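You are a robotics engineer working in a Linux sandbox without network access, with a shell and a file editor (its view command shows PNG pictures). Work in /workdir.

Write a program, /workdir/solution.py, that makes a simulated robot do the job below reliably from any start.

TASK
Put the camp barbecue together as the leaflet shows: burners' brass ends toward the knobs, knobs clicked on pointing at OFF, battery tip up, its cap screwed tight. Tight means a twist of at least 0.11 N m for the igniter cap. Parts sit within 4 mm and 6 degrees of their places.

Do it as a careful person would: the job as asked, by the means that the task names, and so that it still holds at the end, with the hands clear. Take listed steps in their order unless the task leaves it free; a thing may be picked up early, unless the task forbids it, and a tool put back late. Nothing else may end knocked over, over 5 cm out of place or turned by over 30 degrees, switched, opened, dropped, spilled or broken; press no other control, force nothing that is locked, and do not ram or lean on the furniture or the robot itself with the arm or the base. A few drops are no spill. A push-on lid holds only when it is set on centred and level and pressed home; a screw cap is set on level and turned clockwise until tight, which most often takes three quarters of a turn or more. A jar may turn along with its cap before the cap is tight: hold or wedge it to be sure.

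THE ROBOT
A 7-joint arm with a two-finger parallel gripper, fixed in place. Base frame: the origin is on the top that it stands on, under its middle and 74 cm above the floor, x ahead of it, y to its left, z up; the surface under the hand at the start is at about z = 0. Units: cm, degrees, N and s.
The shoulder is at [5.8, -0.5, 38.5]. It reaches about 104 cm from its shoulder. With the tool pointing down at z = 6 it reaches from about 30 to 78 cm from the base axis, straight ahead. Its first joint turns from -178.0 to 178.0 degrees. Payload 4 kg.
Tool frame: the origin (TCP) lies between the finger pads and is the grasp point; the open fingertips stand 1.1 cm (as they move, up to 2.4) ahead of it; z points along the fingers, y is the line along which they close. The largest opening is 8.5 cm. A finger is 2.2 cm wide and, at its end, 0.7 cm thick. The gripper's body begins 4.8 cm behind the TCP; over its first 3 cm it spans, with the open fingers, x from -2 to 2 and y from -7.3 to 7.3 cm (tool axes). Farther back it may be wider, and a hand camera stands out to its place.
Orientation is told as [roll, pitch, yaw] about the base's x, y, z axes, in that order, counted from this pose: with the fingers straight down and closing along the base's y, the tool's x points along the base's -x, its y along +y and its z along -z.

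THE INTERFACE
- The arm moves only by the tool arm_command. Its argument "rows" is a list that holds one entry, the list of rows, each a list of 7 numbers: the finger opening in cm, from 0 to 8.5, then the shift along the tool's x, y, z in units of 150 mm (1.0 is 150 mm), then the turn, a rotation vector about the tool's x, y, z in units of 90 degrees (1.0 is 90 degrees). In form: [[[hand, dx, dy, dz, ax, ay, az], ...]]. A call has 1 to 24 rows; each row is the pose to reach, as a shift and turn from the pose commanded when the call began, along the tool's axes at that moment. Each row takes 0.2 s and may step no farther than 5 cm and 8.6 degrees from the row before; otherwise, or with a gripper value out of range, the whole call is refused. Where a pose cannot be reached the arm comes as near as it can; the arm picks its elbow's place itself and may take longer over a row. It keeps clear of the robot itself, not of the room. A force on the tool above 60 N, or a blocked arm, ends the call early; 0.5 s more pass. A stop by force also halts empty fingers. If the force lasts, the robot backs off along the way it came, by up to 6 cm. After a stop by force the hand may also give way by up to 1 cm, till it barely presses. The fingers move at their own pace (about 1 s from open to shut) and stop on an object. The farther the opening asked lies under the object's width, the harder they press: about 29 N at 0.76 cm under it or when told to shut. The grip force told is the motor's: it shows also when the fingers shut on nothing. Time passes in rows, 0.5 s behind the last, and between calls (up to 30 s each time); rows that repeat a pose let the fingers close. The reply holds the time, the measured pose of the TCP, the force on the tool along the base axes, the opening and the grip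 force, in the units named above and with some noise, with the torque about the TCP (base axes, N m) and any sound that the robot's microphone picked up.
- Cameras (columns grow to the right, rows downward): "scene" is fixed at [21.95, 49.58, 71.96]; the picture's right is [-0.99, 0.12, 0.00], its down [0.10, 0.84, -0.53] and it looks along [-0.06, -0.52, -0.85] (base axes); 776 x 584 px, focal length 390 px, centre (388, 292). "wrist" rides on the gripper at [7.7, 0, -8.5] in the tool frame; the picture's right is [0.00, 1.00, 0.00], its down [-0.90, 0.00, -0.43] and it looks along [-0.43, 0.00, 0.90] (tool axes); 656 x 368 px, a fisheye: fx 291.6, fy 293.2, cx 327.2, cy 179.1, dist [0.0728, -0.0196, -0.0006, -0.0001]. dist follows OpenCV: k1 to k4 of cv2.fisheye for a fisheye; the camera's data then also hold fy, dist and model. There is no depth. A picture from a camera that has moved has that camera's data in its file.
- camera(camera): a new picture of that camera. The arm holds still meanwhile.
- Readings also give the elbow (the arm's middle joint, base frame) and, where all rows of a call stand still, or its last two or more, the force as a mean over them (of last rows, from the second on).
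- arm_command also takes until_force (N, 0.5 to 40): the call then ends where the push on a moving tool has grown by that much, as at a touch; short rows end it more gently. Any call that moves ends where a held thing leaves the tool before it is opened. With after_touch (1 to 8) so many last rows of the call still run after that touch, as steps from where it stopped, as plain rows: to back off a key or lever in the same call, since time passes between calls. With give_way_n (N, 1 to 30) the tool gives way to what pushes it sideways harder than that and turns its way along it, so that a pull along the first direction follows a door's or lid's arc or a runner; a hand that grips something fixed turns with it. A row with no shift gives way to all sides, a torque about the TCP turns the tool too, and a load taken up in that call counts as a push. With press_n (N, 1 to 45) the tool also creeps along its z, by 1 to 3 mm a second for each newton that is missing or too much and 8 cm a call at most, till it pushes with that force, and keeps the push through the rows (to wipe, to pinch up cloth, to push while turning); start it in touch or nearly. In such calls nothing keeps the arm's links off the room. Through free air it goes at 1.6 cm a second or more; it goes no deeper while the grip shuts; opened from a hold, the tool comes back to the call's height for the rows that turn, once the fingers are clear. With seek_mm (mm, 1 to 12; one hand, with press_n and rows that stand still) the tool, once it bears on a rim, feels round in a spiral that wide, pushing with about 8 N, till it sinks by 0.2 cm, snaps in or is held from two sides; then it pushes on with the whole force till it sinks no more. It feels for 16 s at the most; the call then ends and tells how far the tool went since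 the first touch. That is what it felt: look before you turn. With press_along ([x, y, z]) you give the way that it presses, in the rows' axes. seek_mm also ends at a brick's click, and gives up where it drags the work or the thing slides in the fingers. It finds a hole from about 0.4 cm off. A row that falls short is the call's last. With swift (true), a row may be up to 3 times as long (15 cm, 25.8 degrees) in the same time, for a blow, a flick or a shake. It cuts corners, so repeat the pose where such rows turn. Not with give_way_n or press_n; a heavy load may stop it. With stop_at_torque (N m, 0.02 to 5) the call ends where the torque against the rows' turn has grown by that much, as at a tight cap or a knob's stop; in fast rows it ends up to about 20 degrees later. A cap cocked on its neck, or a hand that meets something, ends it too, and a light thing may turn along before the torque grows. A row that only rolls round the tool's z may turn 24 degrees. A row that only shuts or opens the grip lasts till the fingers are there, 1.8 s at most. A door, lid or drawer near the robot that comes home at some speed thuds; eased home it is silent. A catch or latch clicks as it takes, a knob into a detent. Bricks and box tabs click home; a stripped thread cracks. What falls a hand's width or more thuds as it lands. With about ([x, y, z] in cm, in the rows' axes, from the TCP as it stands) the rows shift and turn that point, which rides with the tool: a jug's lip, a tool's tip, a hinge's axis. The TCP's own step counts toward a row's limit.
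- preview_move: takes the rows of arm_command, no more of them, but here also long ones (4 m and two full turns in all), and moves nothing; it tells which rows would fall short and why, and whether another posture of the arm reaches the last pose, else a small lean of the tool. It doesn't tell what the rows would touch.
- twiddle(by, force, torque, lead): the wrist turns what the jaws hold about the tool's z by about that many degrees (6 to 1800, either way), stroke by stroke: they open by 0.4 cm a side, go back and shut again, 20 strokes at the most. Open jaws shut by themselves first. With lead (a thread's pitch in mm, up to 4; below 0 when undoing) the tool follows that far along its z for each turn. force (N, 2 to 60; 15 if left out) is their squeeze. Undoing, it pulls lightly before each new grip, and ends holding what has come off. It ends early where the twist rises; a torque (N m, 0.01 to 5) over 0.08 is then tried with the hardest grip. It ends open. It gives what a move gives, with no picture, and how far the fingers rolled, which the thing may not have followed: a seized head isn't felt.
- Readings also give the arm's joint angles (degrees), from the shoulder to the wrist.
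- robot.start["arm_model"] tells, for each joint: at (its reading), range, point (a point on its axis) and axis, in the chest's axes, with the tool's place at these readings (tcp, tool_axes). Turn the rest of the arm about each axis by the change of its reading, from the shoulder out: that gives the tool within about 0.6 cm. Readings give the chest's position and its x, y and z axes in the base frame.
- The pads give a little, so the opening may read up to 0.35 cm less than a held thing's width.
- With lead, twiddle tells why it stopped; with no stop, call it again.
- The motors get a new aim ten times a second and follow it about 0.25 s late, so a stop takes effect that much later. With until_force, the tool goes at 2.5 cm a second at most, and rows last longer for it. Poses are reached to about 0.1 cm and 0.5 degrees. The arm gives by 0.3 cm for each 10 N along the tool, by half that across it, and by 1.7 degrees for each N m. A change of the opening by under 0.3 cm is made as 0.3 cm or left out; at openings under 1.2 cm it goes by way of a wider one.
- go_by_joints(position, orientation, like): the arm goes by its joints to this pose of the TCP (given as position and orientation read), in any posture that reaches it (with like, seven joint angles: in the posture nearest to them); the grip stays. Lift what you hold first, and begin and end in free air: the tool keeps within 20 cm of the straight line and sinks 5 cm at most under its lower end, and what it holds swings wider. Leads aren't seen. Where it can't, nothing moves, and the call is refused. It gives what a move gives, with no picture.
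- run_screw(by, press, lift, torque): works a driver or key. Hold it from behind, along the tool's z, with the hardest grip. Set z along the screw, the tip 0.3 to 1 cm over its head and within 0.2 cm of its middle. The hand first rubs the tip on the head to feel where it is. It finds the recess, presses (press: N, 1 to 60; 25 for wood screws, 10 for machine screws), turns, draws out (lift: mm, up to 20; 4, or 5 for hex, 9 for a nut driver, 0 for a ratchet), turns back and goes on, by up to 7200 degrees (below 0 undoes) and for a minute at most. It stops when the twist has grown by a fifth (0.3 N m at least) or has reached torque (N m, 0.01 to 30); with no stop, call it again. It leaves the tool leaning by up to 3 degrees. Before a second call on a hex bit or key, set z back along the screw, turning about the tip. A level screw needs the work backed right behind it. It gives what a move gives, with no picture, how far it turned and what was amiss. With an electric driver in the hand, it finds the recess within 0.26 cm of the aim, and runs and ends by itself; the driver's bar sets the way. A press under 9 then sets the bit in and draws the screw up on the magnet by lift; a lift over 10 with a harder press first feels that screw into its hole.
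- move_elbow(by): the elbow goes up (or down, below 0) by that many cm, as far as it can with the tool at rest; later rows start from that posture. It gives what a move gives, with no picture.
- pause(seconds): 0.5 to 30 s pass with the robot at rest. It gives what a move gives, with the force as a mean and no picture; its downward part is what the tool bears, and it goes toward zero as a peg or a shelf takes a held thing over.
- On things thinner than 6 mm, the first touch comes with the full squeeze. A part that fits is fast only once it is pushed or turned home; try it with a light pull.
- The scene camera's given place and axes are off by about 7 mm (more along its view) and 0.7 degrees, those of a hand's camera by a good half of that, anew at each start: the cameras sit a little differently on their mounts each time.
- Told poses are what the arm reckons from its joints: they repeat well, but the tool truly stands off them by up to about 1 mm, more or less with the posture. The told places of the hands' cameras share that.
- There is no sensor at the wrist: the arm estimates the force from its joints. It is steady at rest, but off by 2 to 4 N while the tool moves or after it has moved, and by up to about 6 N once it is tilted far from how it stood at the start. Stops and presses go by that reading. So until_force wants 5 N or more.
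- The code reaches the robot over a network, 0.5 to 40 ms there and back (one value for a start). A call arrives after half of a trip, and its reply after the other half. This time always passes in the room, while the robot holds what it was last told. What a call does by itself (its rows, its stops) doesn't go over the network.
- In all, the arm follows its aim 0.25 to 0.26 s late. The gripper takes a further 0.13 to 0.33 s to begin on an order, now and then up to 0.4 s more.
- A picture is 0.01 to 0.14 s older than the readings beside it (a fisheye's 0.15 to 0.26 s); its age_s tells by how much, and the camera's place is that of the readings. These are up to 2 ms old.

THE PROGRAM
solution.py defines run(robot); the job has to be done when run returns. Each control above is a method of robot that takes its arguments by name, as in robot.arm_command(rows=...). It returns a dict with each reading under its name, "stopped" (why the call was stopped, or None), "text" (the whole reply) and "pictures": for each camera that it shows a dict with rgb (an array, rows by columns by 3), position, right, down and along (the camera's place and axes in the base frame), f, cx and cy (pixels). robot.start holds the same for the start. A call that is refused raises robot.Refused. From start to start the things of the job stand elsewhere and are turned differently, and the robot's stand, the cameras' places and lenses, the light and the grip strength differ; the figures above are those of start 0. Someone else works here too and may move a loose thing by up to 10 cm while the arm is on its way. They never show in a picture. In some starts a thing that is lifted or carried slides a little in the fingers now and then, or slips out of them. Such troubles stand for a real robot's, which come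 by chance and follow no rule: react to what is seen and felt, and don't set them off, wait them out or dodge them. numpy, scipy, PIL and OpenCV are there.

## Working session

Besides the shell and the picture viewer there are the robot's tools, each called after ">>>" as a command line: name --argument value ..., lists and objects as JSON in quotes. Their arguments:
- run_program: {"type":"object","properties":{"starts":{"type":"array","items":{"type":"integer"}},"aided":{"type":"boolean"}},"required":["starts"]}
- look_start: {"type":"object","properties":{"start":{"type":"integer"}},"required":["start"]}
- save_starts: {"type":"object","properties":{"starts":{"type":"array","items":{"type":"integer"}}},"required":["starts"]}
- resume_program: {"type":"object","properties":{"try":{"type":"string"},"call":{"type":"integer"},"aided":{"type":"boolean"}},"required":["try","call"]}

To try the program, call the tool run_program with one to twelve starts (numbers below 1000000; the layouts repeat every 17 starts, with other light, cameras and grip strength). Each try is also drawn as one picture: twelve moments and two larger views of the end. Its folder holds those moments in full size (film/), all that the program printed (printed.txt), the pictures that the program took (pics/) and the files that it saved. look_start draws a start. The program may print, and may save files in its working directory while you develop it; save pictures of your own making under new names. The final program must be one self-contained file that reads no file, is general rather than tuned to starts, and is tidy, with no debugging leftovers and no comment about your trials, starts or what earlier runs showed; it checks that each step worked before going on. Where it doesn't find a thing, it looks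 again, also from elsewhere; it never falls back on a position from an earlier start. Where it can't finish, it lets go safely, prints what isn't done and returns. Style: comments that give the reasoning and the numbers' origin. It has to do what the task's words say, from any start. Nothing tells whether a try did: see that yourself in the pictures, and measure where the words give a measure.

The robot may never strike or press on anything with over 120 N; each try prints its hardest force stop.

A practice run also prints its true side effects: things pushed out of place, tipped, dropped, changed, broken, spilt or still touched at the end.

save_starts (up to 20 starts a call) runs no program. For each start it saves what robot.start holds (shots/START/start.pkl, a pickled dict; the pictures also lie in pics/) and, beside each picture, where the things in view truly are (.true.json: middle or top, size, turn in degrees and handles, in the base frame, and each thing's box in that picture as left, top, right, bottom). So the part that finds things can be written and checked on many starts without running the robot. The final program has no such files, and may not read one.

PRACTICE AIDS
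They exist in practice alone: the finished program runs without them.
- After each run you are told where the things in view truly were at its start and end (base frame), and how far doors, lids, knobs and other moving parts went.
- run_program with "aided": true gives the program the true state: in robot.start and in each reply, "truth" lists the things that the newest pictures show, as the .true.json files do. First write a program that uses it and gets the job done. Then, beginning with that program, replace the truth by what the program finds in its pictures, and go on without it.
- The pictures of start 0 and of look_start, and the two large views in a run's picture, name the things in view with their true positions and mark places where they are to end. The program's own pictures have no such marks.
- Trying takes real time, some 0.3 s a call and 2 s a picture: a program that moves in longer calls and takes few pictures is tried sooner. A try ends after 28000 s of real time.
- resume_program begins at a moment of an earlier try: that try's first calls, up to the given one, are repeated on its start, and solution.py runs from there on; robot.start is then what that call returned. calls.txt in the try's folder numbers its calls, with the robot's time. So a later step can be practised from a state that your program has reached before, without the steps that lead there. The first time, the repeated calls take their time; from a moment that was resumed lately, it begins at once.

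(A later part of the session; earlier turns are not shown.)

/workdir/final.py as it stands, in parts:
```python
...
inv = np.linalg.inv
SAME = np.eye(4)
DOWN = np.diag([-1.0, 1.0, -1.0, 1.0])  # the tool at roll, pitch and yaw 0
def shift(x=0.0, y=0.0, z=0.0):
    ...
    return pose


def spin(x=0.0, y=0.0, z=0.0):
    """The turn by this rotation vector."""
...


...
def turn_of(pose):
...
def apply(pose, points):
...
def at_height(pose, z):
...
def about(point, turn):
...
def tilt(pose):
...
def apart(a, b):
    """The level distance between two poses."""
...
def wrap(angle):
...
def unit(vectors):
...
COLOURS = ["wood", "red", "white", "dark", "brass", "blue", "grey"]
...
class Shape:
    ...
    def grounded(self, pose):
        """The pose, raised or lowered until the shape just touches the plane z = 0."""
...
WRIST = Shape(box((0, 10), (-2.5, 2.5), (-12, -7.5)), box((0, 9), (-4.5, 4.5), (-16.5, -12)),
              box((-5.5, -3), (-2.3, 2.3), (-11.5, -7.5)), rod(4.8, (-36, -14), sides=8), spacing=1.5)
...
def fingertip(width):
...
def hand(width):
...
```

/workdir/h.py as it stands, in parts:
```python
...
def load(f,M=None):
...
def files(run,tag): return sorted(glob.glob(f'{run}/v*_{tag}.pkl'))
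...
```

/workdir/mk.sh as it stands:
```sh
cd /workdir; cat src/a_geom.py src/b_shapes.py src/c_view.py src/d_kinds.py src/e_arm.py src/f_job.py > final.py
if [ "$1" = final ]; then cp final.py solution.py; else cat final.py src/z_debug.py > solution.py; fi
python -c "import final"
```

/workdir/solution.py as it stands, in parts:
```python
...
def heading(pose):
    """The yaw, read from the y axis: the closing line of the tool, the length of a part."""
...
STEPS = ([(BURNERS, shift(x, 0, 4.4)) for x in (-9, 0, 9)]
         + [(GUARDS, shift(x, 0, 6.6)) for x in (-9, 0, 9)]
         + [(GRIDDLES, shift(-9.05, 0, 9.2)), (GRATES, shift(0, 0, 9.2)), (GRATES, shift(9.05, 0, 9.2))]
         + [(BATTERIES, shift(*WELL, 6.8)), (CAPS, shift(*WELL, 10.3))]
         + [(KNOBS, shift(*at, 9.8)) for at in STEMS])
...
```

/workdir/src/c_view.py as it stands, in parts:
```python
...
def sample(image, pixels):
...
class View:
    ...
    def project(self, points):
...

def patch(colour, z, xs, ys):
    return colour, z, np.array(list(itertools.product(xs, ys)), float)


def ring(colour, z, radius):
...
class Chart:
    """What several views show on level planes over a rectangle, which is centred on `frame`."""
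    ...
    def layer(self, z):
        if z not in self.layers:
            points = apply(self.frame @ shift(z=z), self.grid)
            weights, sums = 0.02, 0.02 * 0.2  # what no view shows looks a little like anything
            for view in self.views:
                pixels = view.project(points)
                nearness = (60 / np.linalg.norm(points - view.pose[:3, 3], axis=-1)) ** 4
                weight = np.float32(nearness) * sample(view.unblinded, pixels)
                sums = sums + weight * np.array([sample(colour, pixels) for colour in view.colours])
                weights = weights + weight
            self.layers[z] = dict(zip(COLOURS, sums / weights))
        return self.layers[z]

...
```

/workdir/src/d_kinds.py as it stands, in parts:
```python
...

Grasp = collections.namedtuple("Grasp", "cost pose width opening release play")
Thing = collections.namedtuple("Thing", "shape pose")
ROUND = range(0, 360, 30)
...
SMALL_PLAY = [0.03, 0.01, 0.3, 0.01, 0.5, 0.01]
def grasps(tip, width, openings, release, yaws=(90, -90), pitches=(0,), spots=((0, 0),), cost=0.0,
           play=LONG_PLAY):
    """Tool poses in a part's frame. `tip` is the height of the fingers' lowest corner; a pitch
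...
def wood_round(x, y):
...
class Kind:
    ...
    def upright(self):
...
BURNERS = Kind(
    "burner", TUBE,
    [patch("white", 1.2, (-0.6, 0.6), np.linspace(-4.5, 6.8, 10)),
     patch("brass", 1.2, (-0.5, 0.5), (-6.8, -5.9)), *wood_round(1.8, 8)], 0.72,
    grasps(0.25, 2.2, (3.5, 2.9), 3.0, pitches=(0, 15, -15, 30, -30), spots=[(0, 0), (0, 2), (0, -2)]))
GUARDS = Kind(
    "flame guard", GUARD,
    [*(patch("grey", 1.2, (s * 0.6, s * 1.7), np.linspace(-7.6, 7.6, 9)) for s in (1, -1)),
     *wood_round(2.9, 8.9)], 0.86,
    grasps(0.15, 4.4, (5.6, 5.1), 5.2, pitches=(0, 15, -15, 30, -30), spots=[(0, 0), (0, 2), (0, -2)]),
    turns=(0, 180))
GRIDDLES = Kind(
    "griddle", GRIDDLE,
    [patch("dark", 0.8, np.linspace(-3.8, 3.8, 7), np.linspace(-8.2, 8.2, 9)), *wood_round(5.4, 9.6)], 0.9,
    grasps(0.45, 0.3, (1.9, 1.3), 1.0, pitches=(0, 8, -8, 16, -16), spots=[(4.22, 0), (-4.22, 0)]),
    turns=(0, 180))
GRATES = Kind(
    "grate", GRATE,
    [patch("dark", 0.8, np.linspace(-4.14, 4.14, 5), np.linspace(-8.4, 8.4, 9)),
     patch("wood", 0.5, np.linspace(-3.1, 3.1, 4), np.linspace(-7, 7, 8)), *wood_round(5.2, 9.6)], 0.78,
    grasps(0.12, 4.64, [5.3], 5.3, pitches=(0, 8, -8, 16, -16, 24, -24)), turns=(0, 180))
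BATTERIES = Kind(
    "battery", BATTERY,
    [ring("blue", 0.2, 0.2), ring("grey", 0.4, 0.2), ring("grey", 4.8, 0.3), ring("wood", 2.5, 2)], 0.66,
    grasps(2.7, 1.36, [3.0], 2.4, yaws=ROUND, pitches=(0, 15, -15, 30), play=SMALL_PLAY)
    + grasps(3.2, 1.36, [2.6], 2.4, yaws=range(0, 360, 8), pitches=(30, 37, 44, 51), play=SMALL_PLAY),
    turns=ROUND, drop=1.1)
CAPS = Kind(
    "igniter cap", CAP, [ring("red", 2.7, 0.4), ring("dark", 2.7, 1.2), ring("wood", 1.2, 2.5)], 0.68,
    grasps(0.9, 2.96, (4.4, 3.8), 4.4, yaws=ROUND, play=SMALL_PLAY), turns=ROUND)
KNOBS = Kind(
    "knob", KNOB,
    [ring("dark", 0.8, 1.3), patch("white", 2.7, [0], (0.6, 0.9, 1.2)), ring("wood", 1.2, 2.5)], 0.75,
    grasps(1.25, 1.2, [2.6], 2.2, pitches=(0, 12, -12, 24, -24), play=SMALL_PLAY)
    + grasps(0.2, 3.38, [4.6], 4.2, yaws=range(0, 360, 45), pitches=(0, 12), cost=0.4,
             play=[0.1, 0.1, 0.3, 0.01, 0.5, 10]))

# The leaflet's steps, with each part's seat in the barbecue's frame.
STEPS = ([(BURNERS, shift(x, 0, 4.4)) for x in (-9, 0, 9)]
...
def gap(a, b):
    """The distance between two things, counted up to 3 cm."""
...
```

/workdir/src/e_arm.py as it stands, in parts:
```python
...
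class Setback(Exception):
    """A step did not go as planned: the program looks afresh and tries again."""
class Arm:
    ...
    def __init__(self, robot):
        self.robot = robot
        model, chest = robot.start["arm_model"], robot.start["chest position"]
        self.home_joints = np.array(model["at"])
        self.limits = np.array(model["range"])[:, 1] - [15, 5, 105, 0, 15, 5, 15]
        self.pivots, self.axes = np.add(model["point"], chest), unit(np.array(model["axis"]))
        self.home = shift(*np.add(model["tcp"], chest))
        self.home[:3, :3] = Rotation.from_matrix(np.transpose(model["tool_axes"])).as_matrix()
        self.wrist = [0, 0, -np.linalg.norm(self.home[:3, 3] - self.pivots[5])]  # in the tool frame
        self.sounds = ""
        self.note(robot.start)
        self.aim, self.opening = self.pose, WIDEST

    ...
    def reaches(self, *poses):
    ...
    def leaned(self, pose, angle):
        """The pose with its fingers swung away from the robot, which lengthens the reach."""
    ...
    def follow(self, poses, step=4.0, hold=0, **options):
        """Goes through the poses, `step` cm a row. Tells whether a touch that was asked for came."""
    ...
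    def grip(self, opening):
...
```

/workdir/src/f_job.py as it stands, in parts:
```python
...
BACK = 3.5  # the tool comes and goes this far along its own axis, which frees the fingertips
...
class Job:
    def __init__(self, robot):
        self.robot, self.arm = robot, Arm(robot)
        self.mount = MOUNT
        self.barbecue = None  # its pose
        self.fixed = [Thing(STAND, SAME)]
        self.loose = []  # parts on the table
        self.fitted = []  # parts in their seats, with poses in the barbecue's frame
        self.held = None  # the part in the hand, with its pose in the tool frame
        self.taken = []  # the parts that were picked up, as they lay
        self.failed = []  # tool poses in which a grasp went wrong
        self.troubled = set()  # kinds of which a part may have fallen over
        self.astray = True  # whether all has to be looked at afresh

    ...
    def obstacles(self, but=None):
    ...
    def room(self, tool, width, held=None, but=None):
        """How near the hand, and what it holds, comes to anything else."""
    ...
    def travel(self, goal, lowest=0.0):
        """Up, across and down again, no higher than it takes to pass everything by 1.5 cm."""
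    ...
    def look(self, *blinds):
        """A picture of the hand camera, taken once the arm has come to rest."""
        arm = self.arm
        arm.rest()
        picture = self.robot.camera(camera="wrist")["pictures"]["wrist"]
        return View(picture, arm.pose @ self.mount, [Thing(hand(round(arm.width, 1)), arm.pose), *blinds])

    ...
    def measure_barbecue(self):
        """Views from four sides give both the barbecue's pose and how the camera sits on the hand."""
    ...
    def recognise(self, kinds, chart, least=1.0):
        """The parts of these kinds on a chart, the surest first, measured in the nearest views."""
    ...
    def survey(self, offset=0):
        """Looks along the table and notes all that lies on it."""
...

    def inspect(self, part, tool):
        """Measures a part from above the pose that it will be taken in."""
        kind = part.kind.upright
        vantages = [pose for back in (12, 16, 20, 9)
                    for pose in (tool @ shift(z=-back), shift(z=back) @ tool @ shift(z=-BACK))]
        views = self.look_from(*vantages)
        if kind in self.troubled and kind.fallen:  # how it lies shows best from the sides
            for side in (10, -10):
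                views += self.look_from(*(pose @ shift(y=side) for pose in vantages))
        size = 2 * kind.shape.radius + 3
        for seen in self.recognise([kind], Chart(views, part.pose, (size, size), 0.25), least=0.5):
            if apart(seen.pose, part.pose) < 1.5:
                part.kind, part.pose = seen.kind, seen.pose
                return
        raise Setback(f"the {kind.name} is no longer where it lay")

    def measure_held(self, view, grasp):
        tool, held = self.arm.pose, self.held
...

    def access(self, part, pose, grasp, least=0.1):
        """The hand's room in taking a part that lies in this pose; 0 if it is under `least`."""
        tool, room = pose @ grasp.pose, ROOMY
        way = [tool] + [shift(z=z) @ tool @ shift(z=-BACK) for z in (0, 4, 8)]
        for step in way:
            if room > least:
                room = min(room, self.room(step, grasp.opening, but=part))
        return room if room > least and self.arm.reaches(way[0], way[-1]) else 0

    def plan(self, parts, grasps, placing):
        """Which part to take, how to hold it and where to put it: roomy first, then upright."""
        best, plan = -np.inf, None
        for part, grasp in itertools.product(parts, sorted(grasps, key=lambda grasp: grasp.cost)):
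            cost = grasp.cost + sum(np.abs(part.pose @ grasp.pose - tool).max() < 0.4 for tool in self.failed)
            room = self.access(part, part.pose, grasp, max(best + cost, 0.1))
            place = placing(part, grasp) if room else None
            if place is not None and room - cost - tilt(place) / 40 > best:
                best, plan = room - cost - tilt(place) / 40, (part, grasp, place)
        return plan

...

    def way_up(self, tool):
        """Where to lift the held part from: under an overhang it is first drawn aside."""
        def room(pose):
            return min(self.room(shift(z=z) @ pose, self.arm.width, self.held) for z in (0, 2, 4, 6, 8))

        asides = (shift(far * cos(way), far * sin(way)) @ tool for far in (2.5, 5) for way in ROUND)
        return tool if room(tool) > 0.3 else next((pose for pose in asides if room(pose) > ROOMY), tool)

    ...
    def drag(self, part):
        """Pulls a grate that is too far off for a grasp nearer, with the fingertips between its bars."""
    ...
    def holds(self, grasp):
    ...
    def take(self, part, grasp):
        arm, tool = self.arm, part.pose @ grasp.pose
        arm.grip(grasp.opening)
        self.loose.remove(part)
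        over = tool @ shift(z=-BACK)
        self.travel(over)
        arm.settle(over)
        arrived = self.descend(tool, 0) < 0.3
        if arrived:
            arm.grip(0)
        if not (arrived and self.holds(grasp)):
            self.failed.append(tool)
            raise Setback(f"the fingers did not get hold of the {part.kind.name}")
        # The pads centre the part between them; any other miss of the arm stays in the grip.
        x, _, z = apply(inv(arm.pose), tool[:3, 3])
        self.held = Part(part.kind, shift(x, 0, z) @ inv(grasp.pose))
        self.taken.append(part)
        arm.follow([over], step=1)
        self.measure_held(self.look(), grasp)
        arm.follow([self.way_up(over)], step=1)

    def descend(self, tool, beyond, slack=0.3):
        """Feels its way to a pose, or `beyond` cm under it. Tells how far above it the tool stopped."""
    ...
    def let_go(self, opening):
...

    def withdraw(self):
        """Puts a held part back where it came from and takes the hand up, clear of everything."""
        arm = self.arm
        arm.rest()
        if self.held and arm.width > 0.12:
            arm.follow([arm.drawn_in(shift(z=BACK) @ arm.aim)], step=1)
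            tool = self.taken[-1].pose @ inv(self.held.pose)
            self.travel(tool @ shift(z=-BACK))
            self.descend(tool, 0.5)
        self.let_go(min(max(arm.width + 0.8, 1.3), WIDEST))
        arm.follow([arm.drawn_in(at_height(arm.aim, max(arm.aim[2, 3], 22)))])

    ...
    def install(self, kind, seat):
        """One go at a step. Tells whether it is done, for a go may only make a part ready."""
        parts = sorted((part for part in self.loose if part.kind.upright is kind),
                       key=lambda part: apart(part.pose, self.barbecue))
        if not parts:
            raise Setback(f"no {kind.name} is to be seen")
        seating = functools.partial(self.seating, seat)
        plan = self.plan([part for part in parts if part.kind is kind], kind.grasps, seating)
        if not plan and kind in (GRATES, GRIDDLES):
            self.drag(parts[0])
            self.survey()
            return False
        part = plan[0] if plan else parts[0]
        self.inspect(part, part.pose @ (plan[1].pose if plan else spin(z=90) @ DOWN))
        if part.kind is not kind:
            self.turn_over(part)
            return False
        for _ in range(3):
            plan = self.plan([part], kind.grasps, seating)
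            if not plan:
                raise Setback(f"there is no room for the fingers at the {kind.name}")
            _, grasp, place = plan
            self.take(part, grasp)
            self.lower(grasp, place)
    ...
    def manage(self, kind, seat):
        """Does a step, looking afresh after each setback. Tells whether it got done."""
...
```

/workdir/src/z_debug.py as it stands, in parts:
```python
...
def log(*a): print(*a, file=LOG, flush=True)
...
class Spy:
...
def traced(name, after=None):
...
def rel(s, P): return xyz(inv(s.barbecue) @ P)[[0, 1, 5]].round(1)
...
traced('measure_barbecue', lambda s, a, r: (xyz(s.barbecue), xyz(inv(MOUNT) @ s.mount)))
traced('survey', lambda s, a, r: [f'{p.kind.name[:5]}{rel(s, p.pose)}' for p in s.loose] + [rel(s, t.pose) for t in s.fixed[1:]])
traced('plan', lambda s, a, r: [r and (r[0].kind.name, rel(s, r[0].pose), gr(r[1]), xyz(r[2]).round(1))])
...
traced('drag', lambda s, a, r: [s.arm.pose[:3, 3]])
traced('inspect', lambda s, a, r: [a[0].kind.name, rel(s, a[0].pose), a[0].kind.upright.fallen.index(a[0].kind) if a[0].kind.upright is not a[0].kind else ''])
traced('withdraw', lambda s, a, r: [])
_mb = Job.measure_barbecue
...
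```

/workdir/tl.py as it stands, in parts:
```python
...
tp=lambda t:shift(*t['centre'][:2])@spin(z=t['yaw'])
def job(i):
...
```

View /workdir/tmp/v.png

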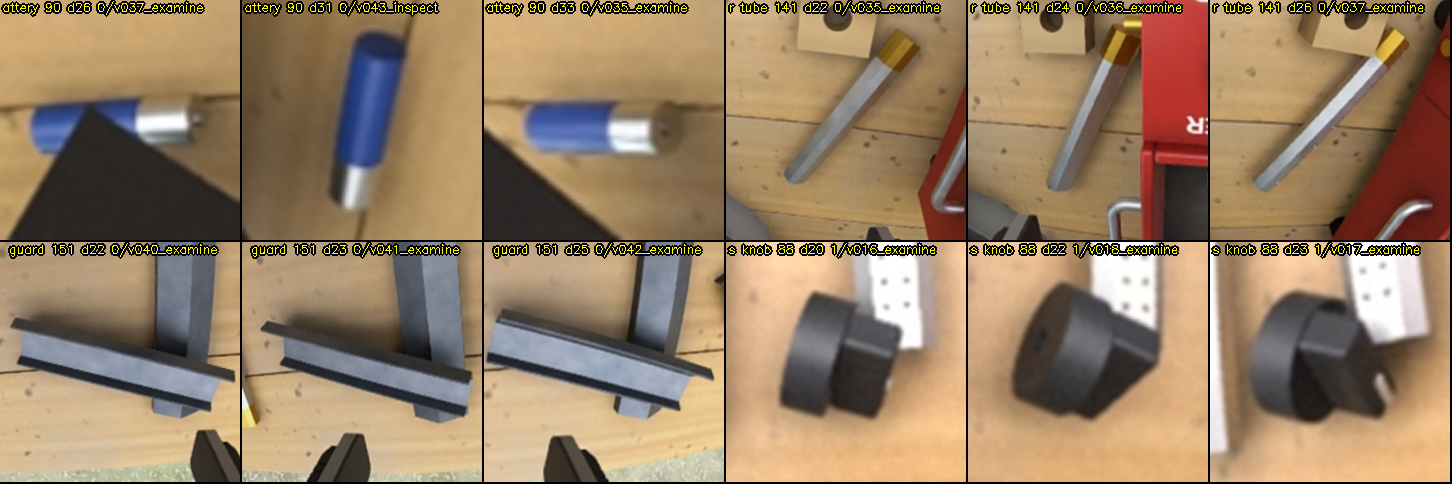

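```bash
cd /workdir; python - <<'E'
def sub(f,a,b):
    s=open(f).read(); assert s.count(a)==1,(f,a,s.count(a)); open(f,'w').write(s.replace(a,b))
c='src/c_view.py'
sub(c,'weights, sums = 0.02, 0.02 * 0.2  # what no view shows looks a little like anything',
 '# What no view shows looks a little like anything.\n            weights, sums = 0.02, np.full((len(COLOURS), *points.shape[:2]), 0.02 * 0.2, np.float32)')
d='src/d_kinds.py'
sub(d,'"cost pose width opening release play")','"cost pose width opening release play turn", defaults=[None])')
sub(d,'''# The leaflet's steps''','''
def leaning(tip, width, y, swing, yaws=(90,)):
    """Grasps that lean toward a fallen part's top, which points along +y: swinging the tool through
    the vertical stands the part up. The table leaves room for 50 degrees, or 40 on the camera's side."""
    return [grasp._replace(turn=spin(z=yaw) @ spin(y=-swing) @ spin(z=-yaw))
            for yaw in yaws for side, pitch in ((0, 50), (180, -40))[:1 if swing > 100 else 2]
            for grasp in grasps(tip, width, [width + 1.6], width + 1.2, [yaw + side], [pitch], [(0, y)],
                                play=SMALL_PLAY)] + plain(tip, width, cost=1)


def plain(tip, width, cost=0):
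    return grasps(tip, width, (width + 1.3, width + 0.8), width + 0.8, pitches=(0, 15, -15, 30, -30),
                  spots=[(0, 0), (0, 4), (0, -4)] if width in (1.6, 2.0, 4.3) else [(0, 0)], cost=cost, play=SMALL_PLAY)


def rolling(tip, width, *rolls):
    """Grasps from which a roll of the tool lays a tube flat."""
    return [grasp._replace(turn=spin(y=roll)) for roll in rolls
            for grasp in plain(tip, width)] + plain(tip, width, cost=1)


def fallen(kind, turn, grasps, probes=None, **facts):
    """One more way for a part to lie, after a turn that takes it there from upright."""
    kind.fallen += (Kind(kind.name, kind.shape.fallen(turn), probes or kind.probes, 0.6, grasps, **facts),)
    return kind.fallen[-1]


DARK_LUMP = [ring("dark", 1.5, 0.4), ring("dark", 1.5, 0.9), ring("wood", 1.5, 2.8)]
FLIPPED_BURNERS = fallen(BURNERS, spin(y=180), leaning(0.15, 2.2, 5.8, 120) + leaning(0.15, 2.2, -5.8, 120, [-90]))
fallen(BURNERS, spin(y=90), rolling(0.75, 1.6, 60, -60))
fallen(BURNERS, spin(y=39), rolling(0.6, 2.0, -35))
fallen(BURNERS, spin(y=-39), rolling(0.6, 2.0, 35))
fallen(GUARDS, spin(y=151), leaning(0.15, 4.3, 6.3, 120) + leaning(0.15, 4.3, -6.3, 120, [-90]),
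       turns=(0, 180), guesses=(0, 180))
fallen(BATTERIES, spin(x=-90), leaning(0.15, 1.36, 1.0, 90),
       [patch("blue", 0.7, (-0.3, 0.3), np.linspace(-2, 0.5, 6)), patch("grey", 1.0, [0], (1.3, 1.6, 1.9)),
        *wood_round(1.5, 3.3)], guesses=(0, 180))
fallen(CAPS, spin(x=-90), leaning(0.15, 2.96, 0.2, 80), DARK_LUMP, guesses=ROUND)
fallen(CAPS, spin(x=180), leaning(0.4, 2.96, 0, 90, ROUND), DARK_LUMP, turns=ROUND)
for lean in (-35, 0, 35):
    fallen(KNOBS, spin(x=-90) @ spin(z=lean), leaning(0.2, 3.38, 0.1, 80), DARK_LUMP, guesses=ROUND)
fallen(KNOBS, spin(x=-128) @ spin(z=90), leaning(0.15, 3.38, 0, 100), DARK_LUMP, guesses=ROUND)
fallen(KNOBS, spin(x=180), leaning(0.6, 3.38, 0, 90, (90, -90)), DARK_LUMP, guesses=ROUND[:6])


def laying(shape, grasp):
    """The tool's poses for turning a held part and laying it on the table, and the part's last one.

    A long part is swung until its far end stands on the table. That end then pushes it round
    between the pads while the tool comes down and straightens."""
    turn = SAME if grasp.turn is None else grasp.turn
    poses = [shape.grounded(turn)]
    tools = [poses[0] @ grasp.pose]
    if tilt(turn) > 110:
        axis, points = unit(turn_of(turn)), apply(poses[0], shape.points)
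        pinch = apply(grasp.pose, (-0.4, 0, fingertip(grasp.width) - 0.6))
        for share in np.linspace(0, 1, 7)[1:]:
            fall = about(points[points[:, 2].argmin()], spin(*axis * (180 - tilt(turn)) * share))
            poses.append(shape.grounded(fall @ poses[0]))
            back = about(apply(poses[0], pinch), spin(*axis * (tilt(tools[0]) - 180) * share))
            tools.append(shift(*apply(poses[-1], pinch) - apply(poses[0], pinch)) @ back @ tools[0])
    body = np.vstack([hand(round(grasp.release, 1)).points, WRIST.points - [0, 0, -0.3]])
    centre = shift(*-poses[-1][:2, 3])
    return [shift(z=max(0.2 - apply(tool, body)[:, 2].min(), 0)) @ centre @ tool for tool in tools], centre @ poses[-1]


# The leaflet's steps''')
f='src/f_job.py'
sub(f,'''        self.failed = []  # tool poses in which a grasp went wrong
''','''        self.tried = []  # the tool poses of the grasps so far; another go prefers another grasp
''')
sub(f,'''            cost = grasp.cost + sum(np.abs(part.pose @ grasp.pose - tool).max() < 0.4 for tool in self.failed)
''','''            repeats = sum(np.abs(part.pose @ grasp.pose - tool).max() < 0.4 for tool in self.tried)
            cost = grasp.cost + 0.3 * repeats
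''')
sub(f,'''        arrived = self.descend(tool, 0) < 0.3
        if arrived:
            arm.grip(0)
        if not (arrived and self.holds(grasp)):
            self.failed.append(tool)
            raise Setback(f"the fingers did not get hold of the {part.kind.name}")
''','''        self.tried.append(tool)
        if self.descend(tool, 0) > 0.3:
            raise Setback(f"the fingers met something on their way to the {part.kind.name}")
        arm.grip(0)
        if not self.holds(grasp):
            raise Setback(f"the fingers did not close on the {part.kind.name}")
''')
sub(f,'''        return room if room > least and self.arm.reaches(way[0], way[-1]) else 0
''','''        return room if room > least and self.reaches(way[0], way[-1]) else 0
''')
sub(f,'''    def access(self,''','''    def reaches(self, *tools):
        """A tool that leans far keeps its wrist near the barbecue: what stands farther off is not known."""
        return self.arm.reaches(*tools) and all(
            apart(tool @ shift(*self.arm.wrist), self.barbecue) < 62 for tool in tools if tilt(tool) < 145)

    def access(self,''')
sub(f,'''    def way_up(self''','''    def clearing(self, part, grasp):
        """A free spot on the table to lay a part on: where it lies now, or where a long one lay.

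        If this grasp cannot set the part upright, the spot has to allow one that can."""
        kind = part.kind
        tools, laid = laying(kind.shape, grasp)
        wanted = [other for other in kind.grasps if other.turn is not None] or kind.grasps[:1]
        for origin in [part] + [other for other in self.taken if other.kind.long]:
            for yaw in sorted(ROUND, key=lambda yaw: abs(wrap(yaw))):
                spot = at_height(origin.pose, 0) @ spin(z=yaw)
                way = [spot @ tool for tool in tools]
                way += [shift(z=BACK) @ way[0], way[-1] @ shift(z=-BACK)]
                if (all(gap(Thing(kind.shape, spot @ laid), other) > 1.5 for other in self.obstacles(but=part))
                        and all(self.room(tool, grasp.release, but=part) > 0.5 for tool in way)
                        and self.reaches(*way)
                        and (grasp.turn is not None or any(self.access(part, spot, other, 0.7) for other in wanted))):
                    return spot
        return None

    def way_up(self''')
sub(f,'''    def withdraw(self):''','''    def rearrange(self, part):
        """Turns a fallen part toward upright, or moves a part to where the hand gets at it better."""
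        arm = self.arm
        plan = self.plan([part], part.kind.grasps, self.clearing)
        if not plan:
            raise Setback(f"there is no room for the fingers at the {part.kind.name}")
        _, grasp, spot = plan
        self.take(part, grasp)
        first, *rest = spot @ laying(part.kind.shape, grasp)[0]
        self.travel(shift(z=BACK) @ first)
        self.descend(first, 0)
        arm.follow(rest, step=1)
        self.let_go(grasp.release)

    def withdraw(self):''')
sub(f,'''        if not plan and kind in (GRATES, GRIDDLES):
            self.drag(parts[0])
            self.survey()
            return False
        part = plan[0] if plan else parts[0]
        self.inspect(part, part.pose @ (plan[1].pose if plan else spin(z=90) @ DOWN))
        if part.kind is not kind:
            self.turn_over(part)
            return False
        for _ in range(3):
            plan = self.plan([part], kind.grasps, seating)
            if not plan:
                raise Setback(f"there is no room for the fingers at the {kind.name}")
            _, grasp, place = plan
''','''        part = plan[0] if plan else parts[0]
        if plan or kind is not GRATES:  # a grate that is out of reach cannot be looked at from above
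            self.inspect(part, *([part.pose @ plan[1].pose] if plan else []))
        for _ in range(3):
            plan = part.kind is kind and self.plan([part], kind.grasps, seating)
            if not plan:
                (self.drag if kind is GRATES else self.rearrange)(part)
                self.survey()
                return False
            _, grasp, place = plan
''')
sub(f,'''    def inspect(self, part, tool):
        """Measures a part from above the pose that it will be taken in."""
        kind = part.kind.upright
        vantages = [pose for back in (12, 16, 20, 9)
''','''    def inspect(self, part, *tools):
        """Measures a part from close by: if it can, from above the tool pose that will take it."""
        kind = part.kind.upright
        tools += tuple(self.arm.leaned(part.pose @ spin(z=yaw) @ DOWN, lean)
                       for lean in (0, 20, -20) for yaw in (90, -90, 0))
        vantages = [pose for tool in tools for back in (12, 16, 20, 9)
''')
sub(f,'''                part.kind, part.pose = seen.kind, seen.pose
                return
''','''                part.kind, part.pose = seen.kind, seen.pose
                if part.kind in (BURNERS, FLIPPED_BURNERS) and kind in self.troubled:
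                    part.kind = BURNERS if speckle(views[0], part.pose) > 0.02 else FLIPPED_BURNERS
                return
''')
sub(c,'def patch(','''def speckle(view, pose):
    """How much the brightness flickers along a tube's upper face, as it does over its holes."""
    points = np.stack(np.meshgrid(np.arange(-0.4, 0.41, 0.1), np.arange(-4.5, 5, 0.1), [1.58]), axis=-1)[:, :, 0]
    grey = sample(view.rgb, view.project(apply(pose, points))).mean(axis=-1)
    smooth = cv2.blur(grey, (1, 7))  # the holes are 0.7 cm apart
    return np.median(np.abs(grey / smooth - 1), axis=0).max()


def patch(''')
e='src/e_arm.py'
sub(e,'[15, 5, 105, 0, 15, 5, 15]','[15, 5, 105, 0, 15, 12, 15]')
E
sh mk.sh; cat > tmp/a.py <<'E'
import sys; sys.path.insert(0,'/workdir')
from h import *
S=[];j=job(0); j.fixed=[]
for f in sum((files(r,'inspect')[:4] for r in sorted(glob.glob('runs/02[156]_*'))),[]):
    d=pickle.load(open(f,'rb'))
    if d.get('step',0)>2: continue
    v=load(f); j.barbecue=v.d['B']; ts=[t for t in v.truth if t['name']=='burner tube' and t['centre'][2]<3]
    t=min(ts,key=lambda t:np.linalg.norm(v.project(np.array(t['centre']))-[328,150])); P=tp(t)
    ps=[p for p in j.recognise([BURNERS],Chart([v],P,(8,8),.25),.5) if apart(p.pose,P)<1.5]
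    if ps: S.append((round(float(speckle(v,ps[0].pose)),3),t['tilt'],round(float(speckle(v,ps[0].pose@shift(0,0,0))),3)))
print(sorted(s[:2] for s in S)[:14],max(S),len(S))
for k in (35,36,37):
    v=load(f'runs/029_start0/v0{k}_examine.pkl'); t=[t for t in v.truth if t['tilt']==141][0]; print([round(float(speckle(v,tp(t)@spin(z=y))),3) for y in (0,180)])
for kind in (BURNERS,GUARDS,BATTERIES,CAPS,KNOBS):
  for k in kind.fallen:
    g=k.grasps[0]; T,P=laying(k.shape,g); print(k.name,len(k.grasps),k.shape.bounds[1],'pick tilt %.0f'%(180-tilt(g.pose)),[(t[:3,3].round(1).tolist(),round(180-tilt(t))) for t in (T[0],T[-1])],'gap %.2f'%apply(T[0]@inv(g.pose),k.shape.points)[:,2].min())
E
python tmp/a.py
```

```text
[(0.017, 0), (0.032, 0), (0.034, 0), (0.036, 0), (0.037, 0), (0.042, 0), (0.044, 0), (0.045, 0), (0.045, 0), (0.045, 0), (0.047, 0), (0.048, 0), (0.048, 0), (0.05, 0)] (0.181, 0, 0.181) 100
[0.007, 0.007]
[0.011, 0.011]
[0.016, 0.015]
burner 42 [1.09 7.3  1.58] pick tilt 50 [([-0.0, -0.6, 11.8], 70), ([-0.0, -6.2, 2.5], 0)] gap 0.00
burner 180 [0.79 7.3  2.18] pick tilt 0 [([2.8, 0.0, 3.1], 60), ([2.8, 0.0, 3.1], 60)] gap 1.01
burner 120 [1.03 7.3  2.01] pick tilt 0 [([-1.7, 0.0, 3.4], 35), ([-1.7, 0.0, 3.4], 35)] gap 0.87
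burner 120 [1.03 7.3  2.01] pick tilt 0 [([1.7, 0.0, 3.4], 35), ([1.7, 0.0, 3.4], 35)] gap 0.87
flame guard 122 [2.14 8.1  2.92] pick tilt 50 [([-0.0, 0.8, 13.5], 70), ([-0.0, -6.7, 3.5], 0)] gap 0.00
battery 22 [0.69 2.39 1.38] pick tilt 50 [([-0.0, -2.6, 4.5], 40), ([-0.0, -2.6, 4.5], 40)] gap 0.00
igniter cap 22 [1.5  1.46 3.  ] pick tilt 50 [([-0.0, -2.3, 3.1], 30), ([-0.0, -2.3, 3.1], 30)] gap 0.00
igniter cap 44 [1.5  1.5  2.92] pick tilt 50 [([-2.8, 0.0, 2.6], 40), ([-2.8, 0.0, 2.6], 40)] gap 0.07
knob 22 [1.68 1.34 3.37] pick tilt 50 [([-0.0, -2.3, 2.9], 30), ([-0.0, -2.3, 2.9], 30)] gap 0.00
knob 22 [1.69 1.34 3.38] pick tilt 50 [([-0.0, -2.3, 2.9], 30), ([-0.0, -2.3, 2.9], 30)] gap 0.00
knob 22 [1.68 1.34 3.37] pick tilt 50 [([-0.0, -2.3, 2.9], 30), ([-0.0, -2.3, 2.9], 30)] gap 0.00
knob 22 [1.69 1.73 3.39] pick tilt 50 [([-0.0, -2.6, 3.2], 50), ([-0.0, -2.6, 3.2], 50)] gap 0.82
knob 24 [1.69 1.69 2.69] pick tilt 50 [([-0.0, -2.9, 2.7], 40), ([-0.0, -2.9, 2.7], 40)] gap 0.00
```

```bash
cd /workdir; cat > tmp/a.py <<'E'
import sys; sys.path.insert(0,'/workdir')
from h import *
def spec(view,pose,pitch):
    ys=np.arange(-4.5,5,.1)
    points = np.stack(np.meshgrid(np.arange(-0.4, 0.41, 0.1), ys, [1.58]), axis=-1)[:, :, 0]
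    shade = np.log(sample(view.rgb, view.project(apply(pose, points))).mean(axis=-1)+8)
    return np.abs(np.exp(2j*np.pi*ys/pitch)@(shade-cv2.blur(shade,(1,7)))).max()/len(ys)
S=[];j=job(0); j.fixed=[]; ps_=np.arange(.6,.85,.01);A=[]
for f in sum((files(r,'inspect')[:4] for r in sorted(glob.glob('runs/02[156]_*'))),[]):
    d=pickle.load(open(f,'rb'))
    if d.get('step',0)>2: continue
    v=load(f); j.barbecue=v.d['B']; ts=[t for t in v.truth if t['name']=='burner tube' and t['centre'][2]<3]
    t=min(ts,key=lambda t:np.linalg.norm(v.project(np.array(t['centre']))-[328,150])); P=tp(t)
    ps=[p for p in j.recognise([BURNERS],Chart([v],P,(8,8),.25),.5) if apart(p.pose,P)<1.5]
    if ps: A.append([spec(v,ps[0].pose,p) for p in ps_])
A=np.array(A); k=A.mean(0).argmax(); print(ps_[k],np.sort(A[:,k])[:8]*100,A.mean(0)*100)
for n in (35,36,37):
    v=load(f'runs/029_start0/v0{n}_examine.pkl'); t=[t for t in v.truth if t['tilt']==141][0]; print([round(float(spec(v,tp(t)@spin(z=y),ps_[k]))*100,2) for y in (0,180)])
E
python tmp/a.py
```

```text
0.7000000000000001 [1.64 2.68 2.82 3.47 3.65 3.67 3.78 3.84] [0.87 0.62 1.3  1.75 1.56 1.06 2.45 4.37 6.07 7.16 7.44 6.93 5.8  4.33 2.8  1.52 1.1  1.44 1.62 1.53 1.26 0.91 0.63 0.64 0.78]
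[0.12, 0.13]
[0.26, 0.24]
[0.9, 0.82]
```

```bash
cd /workdir; python - <<'E'
def sub(f,a,b):
    s=open(f).read(); assert s.count(a)==1,(f,a,s.count(a)); open(f,'w').write(s.replace(a,b))
c='src/c_view.py'; s=open(c).read(); a=s.index('def speckle'); b=s.index('def patch(')
s=s[:a]+'''def shows_holes(view, pose):
    """Whether a tube's upper face has the burner's holes, which come every 0.7 cm."""
    ys = np.arange(-4.5, 5, 0.1)
    points = np.stack(np.meshgrid(np.arange(-0.4, 0.41, 0.1), ys, [1.58]), axis=-1)[:, :, 0]
    shade = np.log(sample(view.rgb, view.project(apply(pose, points))).mean(axis=-1) + 8)
    ripple = np.abs(np.exp(2j * np.pi * ys / 0.7) @ (shade - cv2.blur(shade, (1, 7)))) / len(ys)
    return ripple.max() > 0.012  # holes give about 0.07, plain steel under 0.003


'''+s[b:]; open(c,'w').write(s)
sub('src/f_job.py','BURNERS if speckle(views[0], part.pose) > 0.02 else FLIPPED_BURNERS','BURNERS if any(shows_holes(view, part.pose) for view in views) else FLIPPED_BURNERS')
z='src/z_debug.py'
sub(z,"traced('withdraw'","def odd(s): return [f\"{t['name'][-7:]}{apply(inv(s.barbecue), t['centre']).round(1)}y{wrap(t['yaw'] - heading(s.barbecue)):.0f}t{t['tilt']}\" for t in s.robot.truth or [] if t['tilt'] > 3]\ntraced('rearrange', lambda s, a, r: [])\ntraced('withdraw'")
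sub(z,"else ''])\n","else '', 'TRUE', *odd(s)])\n")
sub(z,"[f'{p.kind.name[:5]}{rel(s, p.pose)}' for p in s.loose]","[f'{p.kind.name[:5]}{\"\" if p.kind.upright is p.kind else p.kind.upright.fallen.index(p.kind)}{rel(s, p.pose)}' for p in s.loose if len(s.fitted) == 0 and not s.troubled or p.kind.upright is STEPS[len(s.fitted)][0]]")
E
cat > src/x_drop.py <<'E'

# ---- practice only: lay parts down in odd ways, then let the program cope ----
def upsetting(kind, how):
    if kind is BURNERS: return leaning(0.15, 2.2, 5.8, 120) + leaning(0.15, 2.2, -5.8, 120, [-90]) if how == 0 else rolling(0.4, 2.2, *[(75, -75), (45, -45)][how - 1])
    if kind is GUARDS: return leaning(0.15, 4.4, 6.3, 120) + leaning(0.15, 4.4, -6.3, 120, [-90])
    if kind is BATTERIES: return leaning(2.4, 1.36, 0, 90, ROUND)
    if kind is CAPS: return leaning(0.4, 2.96, 0, 90, ROUND)
    return leaning(0.15, 3.38, 0, [85, 105, 100][how], [(90, -90), (0, 180), (45, 135, -45, -135)][how])
def run(robot):
    robot = Spy(robot); job = Job(robot); rng = np.random.default_rng(int(robot.start['pictures']['wrist']['rgb'].sum()))
    STEPS[:] = [STEPS[i] for i in ORDER + [i for i in range(14) if i not in ORDER]]
    job.measure_barbecue(); job.survey(); job.astray = False
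    for n, (kind, seat) in enumerate(STEPS[:len(ORDER)]):
        how = sum(k is kind for k, _ in STEPS[:n])
        if how == 0 or kind is not GUARDS:
          try:
            for _ in range(3):
                part = min((p for p in job.loose if p.kind is kind), key=lambda p: len(job.tried) and apart(p.pose, job.tried[-1]))
                job.inspect(part); part.kind = Kind(kind.name, kind.shape, kind.probes, 0.6, upsetting(kind, how))
                log('SABOTAGE', kind.name, how); g = job.plan([part], part.kind.grasps, job.clearing)[1]; job.rearrange(part)
                if g.turn is not None: break
                job.survey()
          except (Setback, TypeError, ValueError) as e: log('SABOTAGE failed', repr(e)); job.withdraw()
          job.troubled.add(kind); job.survey(); log('SABOTAGED', robot.n)
        t = robot.n; ok = job.manage(kind, seat); print(kind.name, ok, robot.n - t, end='; ')
        if not ok: break
E
sh mk.sh; (cat src/x_drop.py; echo "ORDER = [0, 1, 2, 3, 4, 5, 9, 10, 11, 12, 13]") >> solution.py
```

```text
(no output)
```

>>> run_program --starts '[11]' --aided true

```text
start 11: the program ran to its end; ended at 884 s after 550 calls; force stops 0; side effects: none; picture: runs/030_start11/film.png
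truly, at the start (base frame, cm): camp barbecue middle [46.6, 0.3, 5.5], turned 135.0 degrees; burner tube middle [41.4, 24.4, 0.8], turned 137.0 degrees; burner tube middle [38.3, 29.2, 0.8], turned 139.0 degrees; burner tube middle [32.8, 31.6, 0.8], turned 131.0 degrees; flame guard middle [27.5, 35.4, 1.1], turned 128.0 degrees; flame guard middle [24.0, 41.8, 1.1], turned 135.0 degrees; flame guard middle [18.8, 55.9, 1.1], turned 23.0 degrees; griddle plate middle [73.2, -5.9, 1.1], turned 134.0 degrees; grill grate middle [78.7, -16.7, 0.6], turned 132.0 degrees; grill grate middle [90.6, -32.5, 0.6], turned 78.0 degrees; igniter battery middle [26.3, 9.4, 2.5], turned -104.0 degrees; gas knob middle [69.5, 8.2, 1.4], turned 13.0 degrees; gas knob middle [61.2, 10.4, 1.4], turned 153.0 degrees; gas knob middle [58.5, 16.9, 1.4], turned 159.0 degrees; igniter cap middle [48.5, 21.8, 1.5], turned 45.0 degrees; battery block middle [30.1, 16.6, 1.1], turned 135.0 degrees
truly, at the end (base frame, cm): camp barbecue middle [46.6, 0.3, 5.5], turned 135.0 degrees; burner tube middle [50.4, -8.6, 5.2], turned 135.0 degrees; burner tube middle [35.8, 31.5, 0.8], turned -47.0 degrees; burner tube middle [32.7, 31.7, 0.8], turned 133.0 degrees; flame guard middle [27.5, 35.4, 1.1], turned 128.0 degrees; flame guard middle [24.0, 41.8, 1.1], turned 135.0 degrees; flame guard middle [18.8, 55.9, 1.1], turned 23.0 degrees; griddle plate middle [73.2, -5.9, 1.1], turned 134.0 degrees; grill grate middle [78.7, -16.7, 0.6], turned 132.0 degrees; grill grate middle [90.6, -32.5, 0.6], turned 78.0 degrees; igniter battery middle [26.3, 9.4, 2.5], turned -104.0 degrees; gas knob middle [69.5, 8.2, 1.4], turned 13.0 degrees; gas knob middle [61.2, 10.4, 1.4], turned 153.0 degrees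; gas knob middle [58.5, 16.9, 1.4], turned 159.0 degrees; igniter cap middle [48.5, 21.8, 1.5], turned 45.0 degrees; leaflet middle [60.2, -43.5, 13.3], turned 142.0 degrees
burner True 37; Looking again, since stopped in row 5: the held thing left the tool; the commanded pose is now the measured one
Looking again, since stopped in row 4: the held thing left the tool; the commanded pose is now the measured one
Looking again, since no burner is to be seen
Looking again, since no burner is to be seen
Looking again, since no burner is to be seen
Looking again, since no burner is to be seen
Looking again, since no burner is to be seen
Looking again, since no burner is to be seen
Looking again, since no burner is to be seen
Looking again, since no burner is to be seen
burner False 420;
```

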